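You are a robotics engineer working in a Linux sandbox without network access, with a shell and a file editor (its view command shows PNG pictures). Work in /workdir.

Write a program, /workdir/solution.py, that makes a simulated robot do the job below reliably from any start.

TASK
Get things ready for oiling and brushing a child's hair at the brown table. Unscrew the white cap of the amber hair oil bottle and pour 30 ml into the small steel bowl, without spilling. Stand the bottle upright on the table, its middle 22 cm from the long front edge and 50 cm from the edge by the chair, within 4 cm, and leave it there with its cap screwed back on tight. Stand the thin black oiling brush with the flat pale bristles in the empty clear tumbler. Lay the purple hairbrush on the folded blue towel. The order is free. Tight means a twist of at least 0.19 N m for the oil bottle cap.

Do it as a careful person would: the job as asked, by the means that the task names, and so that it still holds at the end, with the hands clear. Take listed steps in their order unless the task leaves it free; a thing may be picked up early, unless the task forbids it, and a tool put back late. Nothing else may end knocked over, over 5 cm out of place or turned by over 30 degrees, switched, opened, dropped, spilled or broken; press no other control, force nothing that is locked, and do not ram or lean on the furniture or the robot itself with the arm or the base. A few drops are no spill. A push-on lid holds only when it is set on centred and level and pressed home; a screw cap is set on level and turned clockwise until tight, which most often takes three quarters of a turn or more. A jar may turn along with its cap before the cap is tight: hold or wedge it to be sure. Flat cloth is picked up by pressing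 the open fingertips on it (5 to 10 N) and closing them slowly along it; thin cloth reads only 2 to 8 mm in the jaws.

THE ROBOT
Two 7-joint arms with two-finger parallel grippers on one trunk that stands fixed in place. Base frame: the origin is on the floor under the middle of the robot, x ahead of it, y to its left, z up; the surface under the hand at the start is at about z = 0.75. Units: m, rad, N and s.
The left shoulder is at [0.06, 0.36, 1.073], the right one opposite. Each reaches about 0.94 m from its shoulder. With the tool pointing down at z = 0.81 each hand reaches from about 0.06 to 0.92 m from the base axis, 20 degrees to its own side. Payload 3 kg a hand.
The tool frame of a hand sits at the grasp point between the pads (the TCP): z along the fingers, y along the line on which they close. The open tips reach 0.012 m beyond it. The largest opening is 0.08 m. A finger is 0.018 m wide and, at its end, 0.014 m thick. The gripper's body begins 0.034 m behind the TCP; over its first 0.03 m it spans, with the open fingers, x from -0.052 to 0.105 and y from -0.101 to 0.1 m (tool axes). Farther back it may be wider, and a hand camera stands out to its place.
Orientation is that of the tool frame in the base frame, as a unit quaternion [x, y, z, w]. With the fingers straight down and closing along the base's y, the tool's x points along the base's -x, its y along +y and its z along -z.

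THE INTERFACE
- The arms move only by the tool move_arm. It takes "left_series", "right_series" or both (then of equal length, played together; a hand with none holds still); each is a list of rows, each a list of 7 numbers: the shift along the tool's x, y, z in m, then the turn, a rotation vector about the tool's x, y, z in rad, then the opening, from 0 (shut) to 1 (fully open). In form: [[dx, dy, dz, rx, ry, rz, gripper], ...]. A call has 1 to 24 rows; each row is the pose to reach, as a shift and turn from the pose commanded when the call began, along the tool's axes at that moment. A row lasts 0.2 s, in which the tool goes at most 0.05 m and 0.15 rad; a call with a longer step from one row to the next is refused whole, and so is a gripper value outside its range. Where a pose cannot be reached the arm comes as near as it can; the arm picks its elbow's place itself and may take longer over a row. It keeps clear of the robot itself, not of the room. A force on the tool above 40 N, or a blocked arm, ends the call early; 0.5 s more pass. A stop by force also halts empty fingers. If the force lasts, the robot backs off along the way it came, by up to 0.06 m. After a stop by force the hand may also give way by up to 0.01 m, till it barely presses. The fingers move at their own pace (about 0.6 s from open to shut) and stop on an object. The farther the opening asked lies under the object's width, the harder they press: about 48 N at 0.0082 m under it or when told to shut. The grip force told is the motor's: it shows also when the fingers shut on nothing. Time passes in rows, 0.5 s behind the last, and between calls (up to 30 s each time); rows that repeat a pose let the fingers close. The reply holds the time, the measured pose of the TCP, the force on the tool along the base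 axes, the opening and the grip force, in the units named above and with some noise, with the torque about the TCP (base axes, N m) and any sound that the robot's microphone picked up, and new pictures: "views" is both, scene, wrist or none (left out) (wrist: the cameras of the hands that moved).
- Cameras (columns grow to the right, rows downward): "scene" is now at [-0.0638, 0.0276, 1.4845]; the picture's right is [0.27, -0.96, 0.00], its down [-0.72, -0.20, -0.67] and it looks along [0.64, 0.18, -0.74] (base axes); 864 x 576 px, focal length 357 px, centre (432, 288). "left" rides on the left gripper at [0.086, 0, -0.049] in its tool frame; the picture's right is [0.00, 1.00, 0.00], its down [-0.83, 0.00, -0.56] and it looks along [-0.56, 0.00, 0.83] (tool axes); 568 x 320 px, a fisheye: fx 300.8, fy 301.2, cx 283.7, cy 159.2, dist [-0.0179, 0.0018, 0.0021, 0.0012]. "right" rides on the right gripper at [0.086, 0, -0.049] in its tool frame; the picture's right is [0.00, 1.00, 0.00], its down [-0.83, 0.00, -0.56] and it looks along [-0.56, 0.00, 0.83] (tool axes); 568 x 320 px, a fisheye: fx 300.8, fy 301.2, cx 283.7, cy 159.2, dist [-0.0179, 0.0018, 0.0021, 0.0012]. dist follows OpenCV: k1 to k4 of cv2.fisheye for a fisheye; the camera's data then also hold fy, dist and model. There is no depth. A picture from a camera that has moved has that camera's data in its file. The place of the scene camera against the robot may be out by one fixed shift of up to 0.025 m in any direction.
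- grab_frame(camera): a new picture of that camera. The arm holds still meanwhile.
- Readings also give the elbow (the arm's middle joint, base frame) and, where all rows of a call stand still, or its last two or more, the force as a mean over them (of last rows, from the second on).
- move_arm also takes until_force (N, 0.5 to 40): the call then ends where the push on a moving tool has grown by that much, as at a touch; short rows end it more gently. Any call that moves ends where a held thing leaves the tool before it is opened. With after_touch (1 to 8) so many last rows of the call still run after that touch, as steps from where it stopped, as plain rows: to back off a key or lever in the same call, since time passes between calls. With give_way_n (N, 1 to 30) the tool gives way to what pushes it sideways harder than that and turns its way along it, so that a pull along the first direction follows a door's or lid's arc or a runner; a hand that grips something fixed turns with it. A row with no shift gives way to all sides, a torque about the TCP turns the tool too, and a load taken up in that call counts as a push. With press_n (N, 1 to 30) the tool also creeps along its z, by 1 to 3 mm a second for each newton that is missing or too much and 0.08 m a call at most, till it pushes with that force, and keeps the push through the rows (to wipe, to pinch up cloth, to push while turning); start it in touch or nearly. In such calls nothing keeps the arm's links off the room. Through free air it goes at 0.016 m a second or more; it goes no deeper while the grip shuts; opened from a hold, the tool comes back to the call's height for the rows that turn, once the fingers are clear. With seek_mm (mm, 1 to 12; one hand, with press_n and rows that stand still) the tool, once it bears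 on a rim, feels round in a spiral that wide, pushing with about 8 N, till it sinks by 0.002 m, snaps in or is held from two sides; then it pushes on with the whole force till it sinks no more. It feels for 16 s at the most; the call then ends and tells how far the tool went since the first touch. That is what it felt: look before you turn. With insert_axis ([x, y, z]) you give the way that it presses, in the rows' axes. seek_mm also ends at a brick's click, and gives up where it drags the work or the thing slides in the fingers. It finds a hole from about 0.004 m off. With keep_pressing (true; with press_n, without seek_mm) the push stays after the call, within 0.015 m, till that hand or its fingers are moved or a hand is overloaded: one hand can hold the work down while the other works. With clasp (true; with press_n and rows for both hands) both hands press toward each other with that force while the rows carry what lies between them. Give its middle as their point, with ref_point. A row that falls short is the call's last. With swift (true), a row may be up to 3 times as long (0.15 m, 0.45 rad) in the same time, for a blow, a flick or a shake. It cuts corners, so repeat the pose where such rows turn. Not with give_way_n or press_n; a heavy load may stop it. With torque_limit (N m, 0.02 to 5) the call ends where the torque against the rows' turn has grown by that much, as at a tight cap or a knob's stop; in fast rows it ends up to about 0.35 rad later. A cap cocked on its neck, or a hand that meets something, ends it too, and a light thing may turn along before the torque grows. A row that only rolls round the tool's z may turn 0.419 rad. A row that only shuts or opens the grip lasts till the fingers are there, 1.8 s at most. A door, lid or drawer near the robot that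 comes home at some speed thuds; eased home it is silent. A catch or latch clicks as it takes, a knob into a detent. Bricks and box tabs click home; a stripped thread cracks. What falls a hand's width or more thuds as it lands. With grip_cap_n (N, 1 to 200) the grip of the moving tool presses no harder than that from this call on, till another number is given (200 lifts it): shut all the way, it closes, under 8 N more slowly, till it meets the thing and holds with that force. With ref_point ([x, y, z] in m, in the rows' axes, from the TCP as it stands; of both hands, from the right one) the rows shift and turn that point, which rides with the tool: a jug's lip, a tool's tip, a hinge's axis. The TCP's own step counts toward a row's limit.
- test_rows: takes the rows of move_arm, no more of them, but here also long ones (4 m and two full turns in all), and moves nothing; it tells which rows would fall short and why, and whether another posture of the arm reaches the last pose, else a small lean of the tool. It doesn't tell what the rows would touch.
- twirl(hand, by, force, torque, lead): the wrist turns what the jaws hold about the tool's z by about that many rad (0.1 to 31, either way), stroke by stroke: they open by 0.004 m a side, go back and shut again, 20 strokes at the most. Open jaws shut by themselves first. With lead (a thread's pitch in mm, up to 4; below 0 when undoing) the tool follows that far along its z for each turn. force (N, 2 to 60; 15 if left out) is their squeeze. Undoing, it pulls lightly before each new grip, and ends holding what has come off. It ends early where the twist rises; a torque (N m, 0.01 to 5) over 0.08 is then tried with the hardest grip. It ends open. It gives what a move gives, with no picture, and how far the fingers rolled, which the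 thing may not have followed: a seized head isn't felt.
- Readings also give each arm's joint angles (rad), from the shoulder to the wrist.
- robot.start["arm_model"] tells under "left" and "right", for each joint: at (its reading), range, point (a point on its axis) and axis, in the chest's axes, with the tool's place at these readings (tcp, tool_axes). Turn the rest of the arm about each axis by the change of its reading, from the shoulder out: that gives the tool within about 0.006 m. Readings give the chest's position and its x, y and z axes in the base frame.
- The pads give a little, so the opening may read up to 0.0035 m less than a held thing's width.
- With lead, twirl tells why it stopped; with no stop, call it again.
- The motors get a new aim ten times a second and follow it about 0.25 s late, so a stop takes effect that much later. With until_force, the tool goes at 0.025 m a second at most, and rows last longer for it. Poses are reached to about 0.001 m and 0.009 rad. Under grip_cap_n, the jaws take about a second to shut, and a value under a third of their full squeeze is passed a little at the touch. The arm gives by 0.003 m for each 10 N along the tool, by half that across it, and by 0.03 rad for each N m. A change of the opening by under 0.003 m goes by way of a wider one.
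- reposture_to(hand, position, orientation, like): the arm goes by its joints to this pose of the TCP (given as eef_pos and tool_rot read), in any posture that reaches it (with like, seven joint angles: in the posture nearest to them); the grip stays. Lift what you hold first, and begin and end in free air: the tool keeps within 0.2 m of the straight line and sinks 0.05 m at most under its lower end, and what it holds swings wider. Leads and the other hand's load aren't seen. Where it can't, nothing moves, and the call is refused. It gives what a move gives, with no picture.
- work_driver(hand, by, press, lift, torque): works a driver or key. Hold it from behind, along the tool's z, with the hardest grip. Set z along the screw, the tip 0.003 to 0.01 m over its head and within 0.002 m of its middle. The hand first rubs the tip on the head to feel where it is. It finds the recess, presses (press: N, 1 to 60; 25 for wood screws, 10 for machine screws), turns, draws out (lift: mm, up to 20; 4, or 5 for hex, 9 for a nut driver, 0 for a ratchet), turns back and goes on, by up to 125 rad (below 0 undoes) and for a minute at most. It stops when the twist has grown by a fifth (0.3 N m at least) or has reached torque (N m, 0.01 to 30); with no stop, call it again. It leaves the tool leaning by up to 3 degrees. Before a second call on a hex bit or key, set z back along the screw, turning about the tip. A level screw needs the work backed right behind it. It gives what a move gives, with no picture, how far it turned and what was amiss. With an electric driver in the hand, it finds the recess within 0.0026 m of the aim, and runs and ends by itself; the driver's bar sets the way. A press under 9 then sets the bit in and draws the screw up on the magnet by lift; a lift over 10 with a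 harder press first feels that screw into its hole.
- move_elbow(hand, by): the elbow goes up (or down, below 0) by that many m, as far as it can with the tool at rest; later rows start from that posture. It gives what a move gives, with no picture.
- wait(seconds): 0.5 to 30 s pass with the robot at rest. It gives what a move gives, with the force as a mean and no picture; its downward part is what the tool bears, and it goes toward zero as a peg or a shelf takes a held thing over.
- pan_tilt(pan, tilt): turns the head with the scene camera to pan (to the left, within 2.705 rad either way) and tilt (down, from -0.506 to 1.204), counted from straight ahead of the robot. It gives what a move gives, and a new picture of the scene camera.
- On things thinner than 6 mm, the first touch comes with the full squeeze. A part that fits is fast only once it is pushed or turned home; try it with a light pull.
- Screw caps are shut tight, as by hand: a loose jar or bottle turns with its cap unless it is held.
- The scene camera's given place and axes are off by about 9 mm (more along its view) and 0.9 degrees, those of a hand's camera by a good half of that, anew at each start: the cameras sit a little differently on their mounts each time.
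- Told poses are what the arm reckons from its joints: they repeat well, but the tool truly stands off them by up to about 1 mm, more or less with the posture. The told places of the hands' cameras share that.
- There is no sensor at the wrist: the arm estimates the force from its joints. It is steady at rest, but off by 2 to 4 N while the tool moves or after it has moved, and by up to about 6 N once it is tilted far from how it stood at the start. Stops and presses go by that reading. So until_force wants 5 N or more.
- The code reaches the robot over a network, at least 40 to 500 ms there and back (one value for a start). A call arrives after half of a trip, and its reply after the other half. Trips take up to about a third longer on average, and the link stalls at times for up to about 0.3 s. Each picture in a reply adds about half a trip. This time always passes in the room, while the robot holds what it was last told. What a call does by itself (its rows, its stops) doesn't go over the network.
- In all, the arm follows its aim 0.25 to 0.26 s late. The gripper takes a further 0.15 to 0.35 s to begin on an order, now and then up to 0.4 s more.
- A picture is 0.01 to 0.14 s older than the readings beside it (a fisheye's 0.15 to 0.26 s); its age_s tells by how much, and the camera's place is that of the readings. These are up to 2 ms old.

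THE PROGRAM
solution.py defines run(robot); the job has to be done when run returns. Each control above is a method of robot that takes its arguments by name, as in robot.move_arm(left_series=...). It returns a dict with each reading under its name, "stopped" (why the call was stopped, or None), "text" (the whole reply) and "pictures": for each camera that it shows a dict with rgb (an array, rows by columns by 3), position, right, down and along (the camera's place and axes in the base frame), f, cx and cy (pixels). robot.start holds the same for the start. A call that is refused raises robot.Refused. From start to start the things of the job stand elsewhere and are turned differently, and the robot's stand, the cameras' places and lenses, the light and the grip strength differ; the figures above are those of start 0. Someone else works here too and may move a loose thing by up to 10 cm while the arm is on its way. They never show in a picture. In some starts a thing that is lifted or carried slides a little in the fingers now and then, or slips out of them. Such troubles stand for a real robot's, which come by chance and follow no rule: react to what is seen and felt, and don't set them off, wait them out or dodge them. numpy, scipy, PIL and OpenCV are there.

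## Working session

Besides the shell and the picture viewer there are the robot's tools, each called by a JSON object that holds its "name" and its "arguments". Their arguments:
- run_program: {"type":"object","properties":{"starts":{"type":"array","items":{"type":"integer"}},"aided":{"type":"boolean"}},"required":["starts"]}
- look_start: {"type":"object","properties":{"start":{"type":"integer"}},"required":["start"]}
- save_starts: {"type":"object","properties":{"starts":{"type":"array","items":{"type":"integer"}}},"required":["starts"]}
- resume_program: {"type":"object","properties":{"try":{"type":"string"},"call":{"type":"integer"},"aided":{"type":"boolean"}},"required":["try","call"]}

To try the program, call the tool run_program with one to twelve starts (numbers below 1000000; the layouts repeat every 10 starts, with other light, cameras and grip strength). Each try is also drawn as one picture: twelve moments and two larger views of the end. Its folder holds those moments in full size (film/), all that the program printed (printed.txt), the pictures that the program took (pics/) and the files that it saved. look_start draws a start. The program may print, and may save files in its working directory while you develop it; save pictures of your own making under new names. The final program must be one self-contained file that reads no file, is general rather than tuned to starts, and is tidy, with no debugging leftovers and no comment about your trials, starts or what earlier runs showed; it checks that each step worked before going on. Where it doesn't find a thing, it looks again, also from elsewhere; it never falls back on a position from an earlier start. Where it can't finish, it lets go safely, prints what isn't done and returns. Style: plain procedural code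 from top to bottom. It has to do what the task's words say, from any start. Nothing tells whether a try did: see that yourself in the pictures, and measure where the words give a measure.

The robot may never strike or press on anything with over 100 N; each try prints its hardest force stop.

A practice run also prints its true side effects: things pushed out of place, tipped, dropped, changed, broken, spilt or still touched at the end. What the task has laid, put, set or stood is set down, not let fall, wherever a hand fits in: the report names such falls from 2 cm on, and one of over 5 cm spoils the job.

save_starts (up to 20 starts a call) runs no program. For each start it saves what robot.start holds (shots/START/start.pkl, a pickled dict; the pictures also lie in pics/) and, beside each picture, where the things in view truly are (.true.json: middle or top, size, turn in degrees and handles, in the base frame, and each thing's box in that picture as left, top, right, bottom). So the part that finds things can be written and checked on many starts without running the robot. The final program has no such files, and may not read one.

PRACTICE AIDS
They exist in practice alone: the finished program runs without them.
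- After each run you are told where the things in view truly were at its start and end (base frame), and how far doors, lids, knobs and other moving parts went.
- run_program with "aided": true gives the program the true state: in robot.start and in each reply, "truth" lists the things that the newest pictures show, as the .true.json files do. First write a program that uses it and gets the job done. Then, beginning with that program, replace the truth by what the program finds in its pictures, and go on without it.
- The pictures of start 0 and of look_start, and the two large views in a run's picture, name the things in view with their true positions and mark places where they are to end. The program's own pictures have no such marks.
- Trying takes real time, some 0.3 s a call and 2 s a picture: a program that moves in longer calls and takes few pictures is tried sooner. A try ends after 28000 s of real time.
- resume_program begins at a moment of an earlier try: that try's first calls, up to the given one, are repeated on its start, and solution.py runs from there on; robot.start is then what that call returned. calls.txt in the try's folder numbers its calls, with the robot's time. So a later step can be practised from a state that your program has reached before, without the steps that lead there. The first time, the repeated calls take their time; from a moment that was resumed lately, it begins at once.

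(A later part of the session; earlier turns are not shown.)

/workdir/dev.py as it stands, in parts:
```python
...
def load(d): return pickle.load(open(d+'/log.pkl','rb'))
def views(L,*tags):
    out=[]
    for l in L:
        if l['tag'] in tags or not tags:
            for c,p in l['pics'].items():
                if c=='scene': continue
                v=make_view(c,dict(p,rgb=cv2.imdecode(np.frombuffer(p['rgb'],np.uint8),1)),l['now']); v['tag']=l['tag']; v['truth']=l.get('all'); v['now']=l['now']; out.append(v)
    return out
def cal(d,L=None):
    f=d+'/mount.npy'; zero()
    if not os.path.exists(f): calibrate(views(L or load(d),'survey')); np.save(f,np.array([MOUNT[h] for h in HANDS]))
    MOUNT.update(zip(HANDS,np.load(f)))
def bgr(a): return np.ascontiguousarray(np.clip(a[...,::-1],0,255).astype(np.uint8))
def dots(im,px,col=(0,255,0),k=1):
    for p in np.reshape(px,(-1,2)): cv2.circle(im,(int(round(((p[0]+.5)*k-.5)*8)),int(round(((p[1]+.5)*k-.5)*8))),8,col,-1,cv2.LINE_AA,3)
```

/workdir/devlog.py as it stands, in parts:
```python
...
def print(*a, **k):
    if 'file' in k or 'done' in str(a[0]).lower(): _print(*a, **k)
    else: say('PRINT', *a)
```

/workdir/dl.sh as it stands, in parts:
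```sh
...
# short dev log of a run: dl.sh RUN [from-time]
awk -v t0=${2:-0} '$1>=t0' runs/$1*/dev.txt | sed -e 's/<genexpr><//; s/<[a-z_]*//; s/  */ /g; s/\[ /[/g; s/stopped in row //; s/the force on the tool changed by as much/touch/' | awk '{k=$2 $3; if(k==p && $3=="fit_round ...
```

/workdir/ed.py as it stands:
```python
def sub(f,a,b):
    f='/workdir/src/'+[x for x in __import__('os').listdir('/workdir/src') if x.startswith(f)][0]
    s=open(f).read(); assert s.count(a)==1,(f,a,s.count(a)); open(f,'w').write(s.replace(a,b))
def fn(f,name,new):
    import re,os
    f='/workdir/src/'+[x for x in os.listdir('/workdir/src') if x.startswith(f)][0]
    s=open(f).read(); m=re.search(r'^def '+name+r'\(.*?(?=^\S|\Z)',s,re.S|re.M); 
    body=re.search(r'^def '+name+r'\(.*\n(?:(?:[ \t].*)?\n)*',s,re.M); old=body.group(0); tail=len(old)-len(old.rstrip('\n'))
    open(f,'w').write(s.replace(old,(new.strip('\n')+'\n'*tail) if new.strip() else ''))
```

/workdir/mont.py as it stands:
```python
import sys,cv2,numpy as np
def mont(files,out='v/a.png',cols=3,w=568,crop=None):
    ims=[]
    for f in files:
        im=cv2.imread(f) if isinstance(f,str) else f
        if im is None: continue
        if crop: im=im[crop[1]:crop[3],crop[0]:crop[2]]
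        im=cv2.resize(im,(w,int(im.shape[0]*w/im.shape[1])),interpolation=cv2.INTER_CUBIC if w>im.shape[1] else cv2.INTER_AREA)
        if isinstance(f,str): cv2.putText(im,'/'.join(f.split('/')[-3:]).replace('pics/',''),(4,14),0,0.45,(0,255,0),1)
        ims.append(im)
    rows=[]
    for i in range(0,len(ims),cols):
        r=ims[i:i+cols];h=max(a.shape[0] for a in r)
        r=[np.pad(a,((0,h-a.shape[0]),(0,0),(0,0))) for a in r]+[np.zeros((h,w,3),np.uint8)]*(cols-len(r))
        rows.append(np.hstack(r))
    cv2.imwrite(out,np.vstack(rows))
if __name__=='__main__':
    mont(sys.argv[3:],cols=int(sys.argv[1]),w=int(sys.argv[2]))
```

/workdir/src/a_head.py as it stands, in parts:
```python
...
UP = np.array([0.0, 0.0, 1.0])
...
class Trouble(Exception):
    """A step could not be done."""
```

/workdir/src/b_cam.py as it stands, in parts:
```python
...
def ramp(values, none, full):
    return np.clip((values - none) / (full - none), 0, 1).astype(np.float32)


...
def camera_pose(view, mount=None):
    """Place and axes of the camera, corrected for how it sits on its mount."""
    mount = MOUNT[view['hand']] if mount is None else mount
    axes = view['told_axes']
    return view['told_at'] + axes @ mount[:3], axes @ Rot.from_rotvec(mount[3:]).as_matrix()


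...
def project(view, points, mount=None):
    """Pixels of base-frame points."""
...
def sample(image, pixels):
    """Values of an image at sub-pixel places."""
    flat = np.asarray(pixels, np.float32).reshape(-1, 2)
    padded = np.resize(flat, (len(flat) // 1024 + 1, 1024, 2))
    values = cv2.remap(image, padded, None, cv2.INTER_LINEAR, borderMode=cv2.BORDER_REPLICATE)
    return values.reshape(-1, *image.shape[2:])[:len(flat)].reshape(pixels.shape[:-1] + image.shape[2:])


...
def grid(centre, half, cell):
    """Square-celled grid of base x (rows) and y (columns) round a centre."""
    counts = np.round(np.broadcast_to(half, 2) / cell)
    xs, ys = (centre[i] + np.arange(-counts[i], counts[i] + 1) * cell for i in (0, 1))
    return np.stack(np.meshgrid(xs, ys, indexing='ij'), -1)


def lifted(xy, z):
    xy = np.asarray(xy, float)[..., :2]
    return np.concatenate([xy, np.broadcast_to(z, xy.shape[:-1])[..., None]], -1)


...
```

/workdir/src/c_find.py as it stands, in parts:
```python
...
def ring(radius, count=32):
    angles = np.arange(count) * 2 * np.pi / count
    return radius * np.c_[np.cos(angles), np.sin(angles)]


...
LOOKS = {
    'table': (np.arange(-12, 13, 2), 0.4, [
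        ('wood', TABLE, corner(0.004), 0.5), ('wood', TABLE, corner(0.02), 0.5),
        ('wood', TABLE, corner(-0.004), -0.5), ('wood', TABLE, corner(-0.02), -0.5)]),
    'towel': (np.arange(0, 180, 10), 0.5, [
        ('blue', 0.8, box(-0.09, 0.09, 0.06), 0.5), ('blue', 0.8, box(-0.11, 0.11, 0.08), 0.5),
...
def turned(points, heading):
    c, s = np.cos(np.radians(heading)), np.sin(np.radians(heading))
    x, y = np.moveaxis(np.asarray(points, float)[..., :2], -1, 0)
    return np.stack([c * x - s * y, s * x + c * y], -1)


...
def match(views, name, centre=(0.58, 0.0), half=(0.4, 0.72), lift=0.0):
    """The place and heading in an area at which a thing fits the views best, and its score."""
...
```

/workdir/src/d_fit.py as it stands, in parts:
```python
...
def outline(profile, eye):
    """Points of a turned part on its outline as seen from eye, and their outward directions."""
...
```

```bash
cd /workdir; grep -v "choose" runs/018_start1/dev.txt | sed -e "s/'name': 'oil bottle cap', //; s/<[a-z_]*//; s/  */ /g" | grep -v STOP | cut -c1-150; python3 - <<'E'
from dev import *
L=load('runs/018_start1'); cal('runs/015_start1')
idx=[i for i,l in enumerate(L) if l['tag'].startswith('shots')]
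cols=[]
for k in range(0,len(idx),4):
    col=[]
    for i in idx[k:k+4]:
        v=views([L[i]])[0]; c=np.array(v['truth']['oil bottle cap']['centre']); u=project(v,c).astype(int); r=45
        crop=lambda a: cv2.resize(cv2.copyMakeBorder(a,r,r,r,r,0)[u[1]:u[1]+2*r,u[0]:u[0]+2*r],(125,125))
        col.append(np.hstack([crop(bgr(v['rgb'])),crop(bgr(np.dstack([v['bristly'],v['grey']*.5,v['pale']])*255))]))
    cols.append(np.vstack(col))
cv2.imwrite('v/a.png',np.hstack(cols)); print(idx)
E
```

```text
 336.5 #1 bare_spot cap_spot [0.52 0.06] 
 [ 0.6634, 0.5 , 0.5567],
 [ 0.6428, -0. , -0.766 ]]), 50) of 3 
 344.7 #1 lower topple_cap False z 0.7661 aim 0.7661 
 346.4 #1 set_grip topple_cap left 0.00 -> 0.0240 36.5N 
 359.6 #1 lower set_cap_down True z 0.7719 aim 0.7600 
 362.6 landing 140
 378.5 {'centre': [0.52, 0.061, 0.763], 'size': [0.025, 0.024, 0.022], 'yaw': 50.0, 'tilt': 90, 'foot_top_z': [0.746, 0.779]}
 382.7 #7 bare_spot cap_spot [ 0.51 -0.015] 
 [ 0.4924, 0.766 , 0.4132],
 [ 0.6428, 0. , -0.766 ]]), 50) of 2 
 391.4 #7 lower topple_cap False z 0.7665 aim 0.7661 
 393.4 #7 set_grip topple_cap left 0.00 -> 0.0240 36.5N 
 409.5 #7 lower set_cap_down True z 0.7699 aim 0.7600 
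 412.9 landing 80
 428.3 {'centre': [0.511, -0.011, 0.761], 'size': [0.025, 0.024, 0.022], 'yaw': -69.0, 'tilt': 180, 'foot_top_z': [0.75, 0.771]}
 432.8 #13 bare_spot cap_spot [0.52 0.07] 
 [ 0.7544, -0.1736, 0.633 ],
 [ 0.6428, 0. , -0.766 ]]), 50) of 2 
 441.1 #13 lower topple_cap False z 0.7658 aim 0.7661 
 442.8 #13 set_grip topple_cap left 0.00 -> 0.0240 37.3N 
 457.2 #13 lower set_cap_down True z 0.7706 aim 0.7600 
 460.4 landing 40
 476.8 {'centre': [0.519, 0.081, 0.763], 'size': [0.025, 0.024, 0.022], 'yaw': 133.0, 'tilt': 90, 'foot_top_z': [0.749, 0.776]}
 481.2 #19 bare_spot cap_spot [0.515 0.01 ] 
 [ 0.4924, -0.766 , 0.4132],
 [ 0.6428, -0. , -0.766 ]]), 50) of 2 
 490.3 #19 lower topple_cap False z 0.7663 aim 0.7661 
 492.5 #19 set_grip topple_cap left 0.00 -> 0.0240 37.0N 
 507.2 #19 lower set_cap_down True z 0.7692 aim 0.7600 
 510.6 landing 80
 526.2 {'centre': [0.517, 0.019, 0.761], 'size': [0.025, 0.024, 0.022], 'yaw': 79.0, 'tilt': 0, 'foot_top_z': [0.75, 0.772]}
 532.1 #25 bare_spot cap_spot [0.535 0.08 ] 
 [ 0.7544, -0.1736, 0.633 ],
 [ 0.6428, 0. , -0.766 ]]), 50) of 2 
 540.7 #25 lower topple_cap False z 0.7656 aim 0.7661 
 542.6 #25 set_grip topple_cap left 0.00 -> 0.0240 37.1N 
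 555.0 #25 lower set_cap_down True z 0.7711 aim 0.7600 
 558.2 landing 80
 573.8 {'centre': [0.535, 0.08, 0.763], 'size': [0.025, 0.024, 0.022], 'yaw': -10.0, 'tilt': 90, 'foot_top_z': [0.749, 0.776]}
 573.8 END set()
[3, 4, 5, 6, 9, 10, 11, 12, 15, 16, 17, 18, 21, 22, 23, 24, 27, 28, 29, 30]
```

View /workdir/v/a.png

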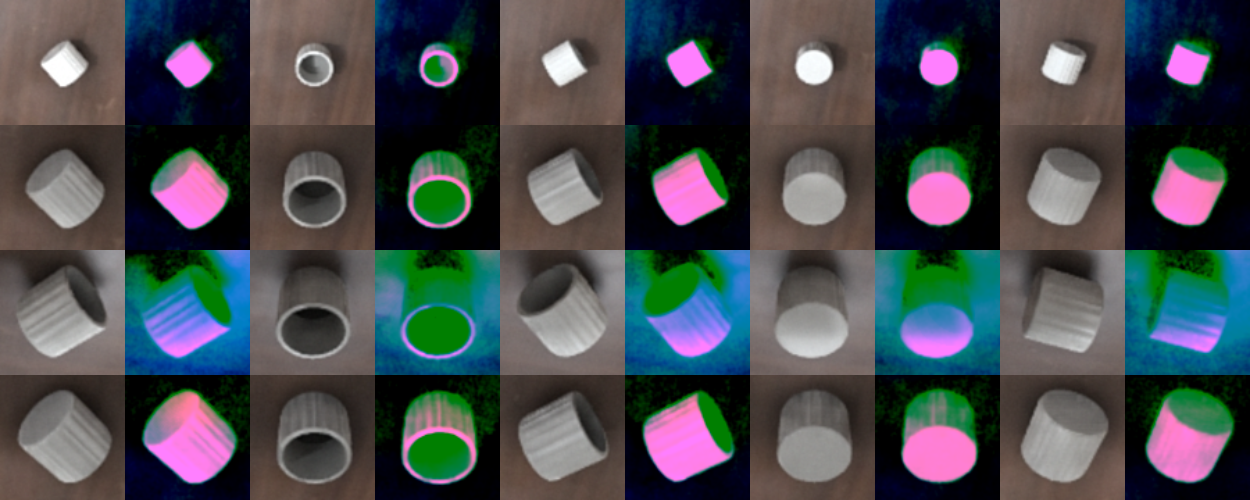

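```bash
cd /workdir
cat > t30.py <<'E'
from dev import *
L=load('runs/018_start1'); cal('runs/015_start1'); print(L[0]['all']['oil bottle cap'], L[1]['all']['oil bottle cap'])
def cap_posture(views, centre):
    places = grid(centre, 0.006, 0.001).reshape(-1, 1, 2)
    rim = ring(0.0118, 36)
    edges=[]
    for view in views:
        logs = np.log(cv2.GaussianBlur(view['rgb'], (0, 0), 1.2) + 10)
        edges.append(ramp(np.linalg.norm(np.gradient(logs, axis=(0, 1)), axis=(0, 3)), 0.02, 0.08))
    out=[]
    for heading in [None, *range(0, 180, 10)]:
        rims = np.concatenate([lifted(rim, 0.761 + end) if heading is None
                               else lifted(turned(np.c_[np.full(36, end), rim[:, 0]], heading), 0.762 + rim[:, 1])
                               for end in (-0.011, 0.011)])
        score = sum(sample(edge, project(view, lifted(places, 0) + rims)).mean(1) for view, edge in zip(views, edges))/len(views)
        out.append((round(float(score.max()),2),heading,places[score.argmax(),0]))
    return out
L2=load('runs/017_start1'); L3=load('runs/014_start2'); L4=load('runs/012_start0')
sets=[(L,(i+2,i+3),'runs/015_start1') for i in (3,9,15,21,27)]+[(L2,(3,4),'runs/015_start1'),(L3,(103,104),'runs/014_start2')]
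for LL,idx,c in sets:
    cal(c); V=views([LL[i] for i in idx]); T=V[0]['truth']['oil bottle cap']; t=time.time()
    o=cap_posture(V,np.array(T['centre'][:2])+0.002); b=max(o[1:],key=lambda x:x[0]); best=max(o,key=lambda x:x[0])
    c=best[2]
    dark=np.mean([sample(v['light'],project(v,lifted(c+ring(0.0108),0.772))).mean()-sample(v['light'],project(v,lifted(c+ring(0.005),0.772))).mean() for v in V])
    print(T['tilt'],(T['yaw']+90)%180,'stand',o[0][0],'side',b[:2],'err',np.round((c-T['centre'][:2])*1000,1),'dark %.2f'%dark,round(time.time()-t,2))
E
python3 t30.py
```

```text
{'name': 'oil bottle cap', 'centre': [0.501, 0.159, 0.77], 'size': [0.025, 0.024, 0.022], 'yaw': 94.0, 'tilt': 0, 'foot_top_z': [0.759, 0.78]} {'name': 'oil bottle cap', 'centre': [0.501, 0.159, 0.761], 'size': [0.025, 0.024, 0.022], 'yaw': 94.0, 'tilt': 0, 'foot_top_z': [0.75, 0.771]}
90 140.0 stand 0.7 side (0.81, 140) err [0. 1.] dark -0.14 0.15
180 21.0 stand 0.92 side (0.89, 100) err [0. 0.] dark 0.53 0.1
90 43.0 stand 0.66 side (0.8, 40) err [0. 0.] dark -0.18 0.05
0 169.0 stand 0.76 side (0.69, 20) err [0. 1.] dark -0.09 0.07
90 80.0 stand 0.57 side (0.79, 80) err [0. 1.] dark -0.15 0.09
180 63.0 stand 0.93 side (0.88, 60) err [0. 0.] dark 0.51 0.06
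0 151.0 stand 0.69 side (0.65, 80) err [0. 1.] dark -0.15 0.06
```

```bash
cd /workdir; cat >> src/d_fit.py <<'E'


def cap_edges(view, centre, axes):
    """The edges that a loose cap with these axes shows in a view: their offsets and their normals."""
    eye = (camera_pose(view)[0] - centre) @ axes
    points, ways = outline([(-0.011, 0), (-0.011, 0.012), (0.011, 0.012), (0.011, 0)], eye)
    spokes = lifted(ring(1.0, 24), 0)
    points = np.r_[points, 0.012 * spokes + np.sign(eye[2]) * 0.011 * UP] @ axes.T
    pixels = project(view, centre + points)
    normals = project(view, centre + points + 0.0005 * np.r_[ways, spokes] @ axes.T) - pixels
    return points, normals / np.linalg.norm(normals, axis=1, keepdims=True)


def fit_loose_cap(views, near):
    """The loose cap's middle; whether it is 'upright', 'upturned' or 'lying'; and its axis's heading if it lies."""
    places = lifted(grid(near, 0.007, 0.001).reshape(-1, 1, 2), 0.7615)
    logs = [np.log(cv2.GaussianBlur(view['rgb'], (0, 0), 0.8) + 10) for view in views]
    fits = []
    for heading in (None, *range(0, 180, 10)):
        axes = np.eye(3) if heading is None else np.c_[UP, np.cross(toward(heading), UP), toward(heading)]
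        score = 0
        for view, picture in zip(views, logs):
            points, normals = cap_edges(view, places.mean((0, 1)), axes)
            pixels = project(view, places + points)
            step = sample(picture, pixels + 2 * normals) - sample(picture, pixels - 2 * normals)
            score = score + ramp(np.linalg.norm(step, axis=-1), 0.08, 0.3).mean(1) / len(views)
        fits.append((score.max(), places[score.argmax(), 0], heading))
    score, centre, heading = max(fits, key=lambda fit: fit[0])
    if score < 0.45:
        raise Trouble('the cap is not to be made out')
    rim, inside = (np.mean([sample(view['light'], project(view, lifted(centre[:2] + ring(radius), 0.772)))
                            for view in views]) for radius in (0.0108, 0.005))
    return centre, 'lying' if heading is not None else 'upturned' if rim - inside > 0.2 else 'upright', heading
E
cat > t30.py <<'E'
from dev import *
def toward(heading, distance=1.0): return lifted(turned((distance, 0), heading), 0)
src=open('src/d_fit.py').read(); src=src[src.index('def fit_loose_cap'):].replace("    if score < 0.45:","    print('stand %.2f side %.2f'%(fits[0][0],max(f[0] for f in fits[1:])),end=' ')\n    if score < 0.45:"); exec(src)
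L=load('runs/018_start1')
L2=load('runs/017_start1'); L3=load('runs/014_start2'); L4=load('runs/015_start2')
j=[i for i,l in enumerate(L4) if l['tag']=='close_views<fetch_cap']
sets=[(L,(i+2,i+3),'runs/015_start1') for i in (3,9,15,21,27)]+[(L2,(3,4),'runs/015_start1'),(L3,(103,104),'runs/014_start2'),(L4,j,'runs/015_start2')]
for LL,idx,c in sets:
    cal(c); V=views([LL[i] for i in idx]); T=V[0]['truth']['oil bottle cap']; t=time.time()
    c,kind,h=fit_loose_cap(V,np.array(T['centre'][:2])+0.002)
    print(T['tilt'],(T['yaw']+90)%180,kind,h,'err',np.round((c[:2]-T['centre'][:2])*1000,1),round(time.time()-t,2),end=' | empty: ')
    try: fit_loose_cap(V,np.array(T['centre'][:2])+(0.035,-0.02)); print('FOUND')
    except Trouble: print()
E
python3 t30.py
```

```text
stand 0.77 side 0.93 90 140.0 lying 140 err [0. 1.] 0.12 | empty: stand 0.18 side 0.25 
stand 0.95 side 0.84 180 21.0 upturned None err [0. 0.] 0.16 | empty: stand 0.20 side 0.29 
stand 0.68 side 0.89 90 43.0 lying 40 err [0. 0.] 0.16 | empty: stand 0.19 side 0.28 
stand 0.89 side 0.81 0 169.0 upright None err [1. 2.] 0.13 | empty: stand 0.19 side 0.26 
stand 0.65 side 0.89 90 80.0 lying 80 err [0. 1.] 0.14 | empty: stand 0.18 side 0.28 
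stand 0.98 side 0.84 180 63.0 upturned None err [0. 0.] 0.13 | empty: stand 0.12 side 0.11 
stand 0.81 side 0.83 0 151.0 lying 70 err [1. 0.] 0.14 | empty: stand 0.19 side 0.27 
stand 0.82 side 0.79 0 90.0 upright None err [0. 0.] 0.14 | empty: stand 0.11 side 0.17 
```

```bash
cd /workdir; cat >> t30.py <<'E'
ims=[]
for LL,idx,c,h in ((L3,(103,104),'runs/014_start2',70),(L4,j,'runs/015_start2',70)):
    cal(c)
    for v in views([LL[i] for i in idx]):
        c=lifted(v['truth']['oil bottle cap']['centre'],0.7615); u=project(v,c).astype(int); k=4; r=45
        im=cv2.resize(bgr(v['rgb']*1.3)[u[1]-r:u[1]+r,u[0]-r:u[0]+r],None,fx=k,fy=k,interpolation=cv2.INTER_CUBIC)
        for axes,col in ((np.eye(3),(0,255,0)),(np.c_[UP, np.cross(toward(h), UP), toward(h)],(0,0,255))):
            dots(im,project(v,c+cap_edges(v,c,axes)[0])-u+r,col,k)
        ims.append(im)
cv2.imwrite('v/a.png',np.hstack(ims))
E
python3 t30.py >/dev/null
```

```text
(no output)
```

View /workdir/v/a.png

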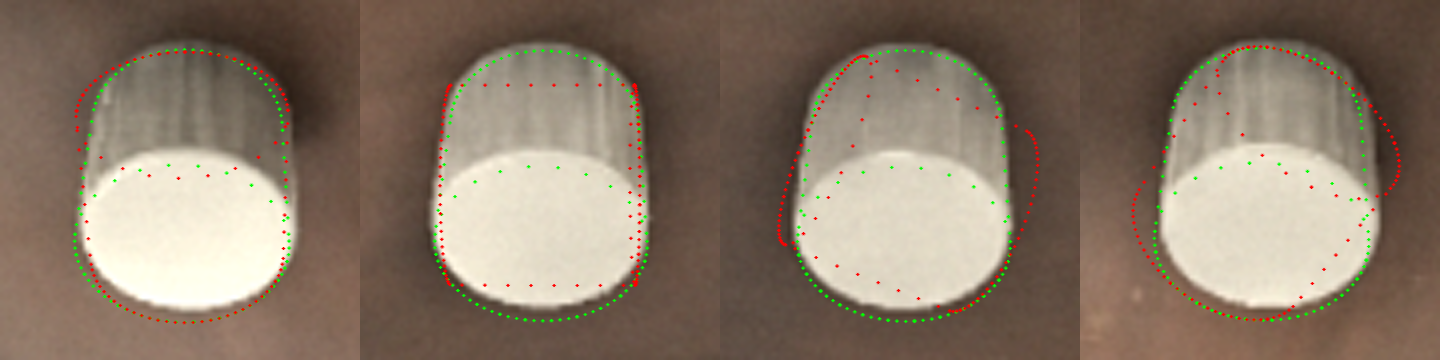

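```bash
cd /workdir; python3 - <<'E'
from ed import *
sub('d',"outline([(-0.011, 0), (-0.011, 0.012), (0.011, 0.012), (0.011, 0)], eye)","outline([(-0.011, 0), *((z, 0.012) for z in np.linspace(-0.011, 0.011, 30)), (0.011, 0)], eye)")
sub('d',"""    places = lifted(grid(near, 0.007, 0.001).reshape(-1, 1, 2), 0.7615)
""","""    spots = grid(near, 0.007, 0.001).reshape(-1, 1, 2)
    places = np.concatenate([lifted(spots, z) for z in (0.7595, 0.761, 0.7625)])
""")
sub('d',"lifted(ring(1.0, 24), 0)","lifted(ring(1.0, 48), 0)")
sub('d',"pixels + 2 * normals) - sample(picture, pixels - 2 * normals)","pixels + 1.5 * normals) - sample(picture, pixels - 1.5 * normals)")
sub('d',"0.08, 0.3)","0.1, 0.3)")
E
python3 t30.py
cat > t31.py <<'E'
from dev import *
import sys
def filled(m):
    out=np.zeros(m.shape,np.uint8)
    cv2.drawContours(out,cv2.findContours((m>0.3).astype(np.uint8),cv2.RETR_EXTERNAL,cv2.CHAIN_APPROX_SIMPLE)[0],-1,1,-1)
    return out.astype(np.float32)
def W(V):
    for v in V: v['white']=filled(v['bristly'])
    return V
LOOKS['cap']=([0],0.5,[('white',0.77,np.r_[ring(0.004,8),ring(0.009,16)],1.0),('white',0.77,ring(0.021),-1.0)])
def t(name,V,c):
    c=np.array(c[:2]); a=match(W(V),'cap',c,0.012); b=match(V,'cap',(0.56,0),(0.26,0.55))
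    for v in V: cv2.circle(v['hidden'],project(v,lifted(c,0.76)).astype(int).tolist(),30,1,-1)
    f=match(V,'cap',(0.56,0),(0.26,0.55))
    print(name,'near %.2f'%a[1],np.round((a[0][:2]-c)*1000),'best',b[0][:2],'%.2f'%b[1],'other',f[0][:2],'%.2f'%f[1])
L=load('runs/015_start1'); cal('runs/015_start1')
t('up-search',views(L[69:74]),(0.461,0.153)); t('up-search2',views(L[74:79]),(0.461,0.153)); t('up-one',views(L[68:69]),(0.461,0.153))
i=[k for k,l in enumerate(L) if l['tag']=='look_around<survey'][20:30]; t('up-survey',views([L[k] for k in i]),(0.461,0.153))
L=load('runs/017_start1')
for i in (1,2): V=views(L[i:i+1]); t('up%d'%i,V,V[0]['truth']['oil bottle cap']['centre'])
L=load('runs/018_start1')
for i in (3,4,9,10,15,16,21,22,27,28): V=views(L[i:i+1]); T=V[0]['truth']['oil bottle cap']; t('%d t%d'%(i,T['tilt']),V,T['centre'])
E
python3 t31.py
```

```text
stand 0.63 side 0.92 90 140.0 lying 140 err [0. 1.] 1.42 | empty: stand 0.15 side 0.21 
stand 0.92 side 0.70 180 21.0 upturned None err [0. 0.] 0.63 | empty: stand 0.19 side 0.21 
stand 0.60 side 0.84 90 43.0 lying 40 err [0. 1.] 0.63 | empty: stand 0.16 side 0.19 
stand 0.94 side 0.66 0 169.0 upright None err [0. 1.] 0.6 | empty: stand 0.18 side 0.18 
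stand 0.54 side 0.85 90 80.0 lying 80 err [0. 1.] 0.57 | empty: stand 0.16 side 0.19 
stand 0.96 side 0.74 180 63.0 upturned None err [0. 1.] 0.6 | empty: stand 0.07 side 0.07 
stand 0.93 side 0.68 0 151.0 upright None err [0. 0.] 0.83 | empty: stand 0.15 side 0.22 
stand 0.95 side 0.72 0 90.0 upright None err [0. 0.] 0.63 | empty: stand 0.07 side 0.15 
up-search near 0.44 [-2.  2.] best [ 0.808 -0.214] 0.58 other [ 0.808 -0.214] 0.58
up-search2 near 0.63 [-2. -3.] best [ 0.511 -0.31 ] 0.66 other [ 0.511 -0.31 ] 0.66
up-one near 0.79 [2. 1.] best [0.463 0.154] 0.79 other [0.331 0.078] 0.64
up-survey near 0.78 [ 0. -2.] best [0.461 0.151] 0.78 other [0.655 0.531] 0.63
up1 near 0.89 [ 3. -2.] best [0.464 0.151] 0.89 other [0.332 0.166] 0.73
up2 near 1.00 [0. 0.] best [0.461 0.153] 1.00 other [0.305 0.186] 0.58
3 t90 near 1.00 [0. 1.] best [0.52  0.062] 1.00 other [0.33  0.107] 0.73
4 t90 near 1.00 [0. 3.] best [0.52  0.064] 1.00 other [0.682 0.131] 0.63
9 t180 near 1.00 [0. 0.] best [ 0.511 -0.011] 1.00 other [0.331 0.031] 0.85
10 t180 near 1.00 [-1.  1.] best [ 0.51 -0.01] 1.00 other [0.426 0.057] 0.87
15 t90 near 1.00 [-1.  1.] best [0.518 0.082] 1.00 other [0.329 0.11 ] 0.83
16 t90 near 1.00 [-2.  2.] best [0.517 0.083] 1.00 other [0.34  0.119] 0.73
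21 t0 near 1.00 [0. 0.] best [0.517 0.019] 1.00 other [0.423 0.065] 0.84
22 t0 near 1.00 [0. 1.] best [0.517 0.02 ] 1.00 other [0.434 0.081] 0.78
27 t90 near 1.00 [-1.  0.] best [0.534 0.08 ] 1.00 other [0.33 0.11] 0.85
28 t90 near 1.00 [-2.  0.] best [0.533 0.08 ] 1.00 other [0.685 0.131] 0.49
```

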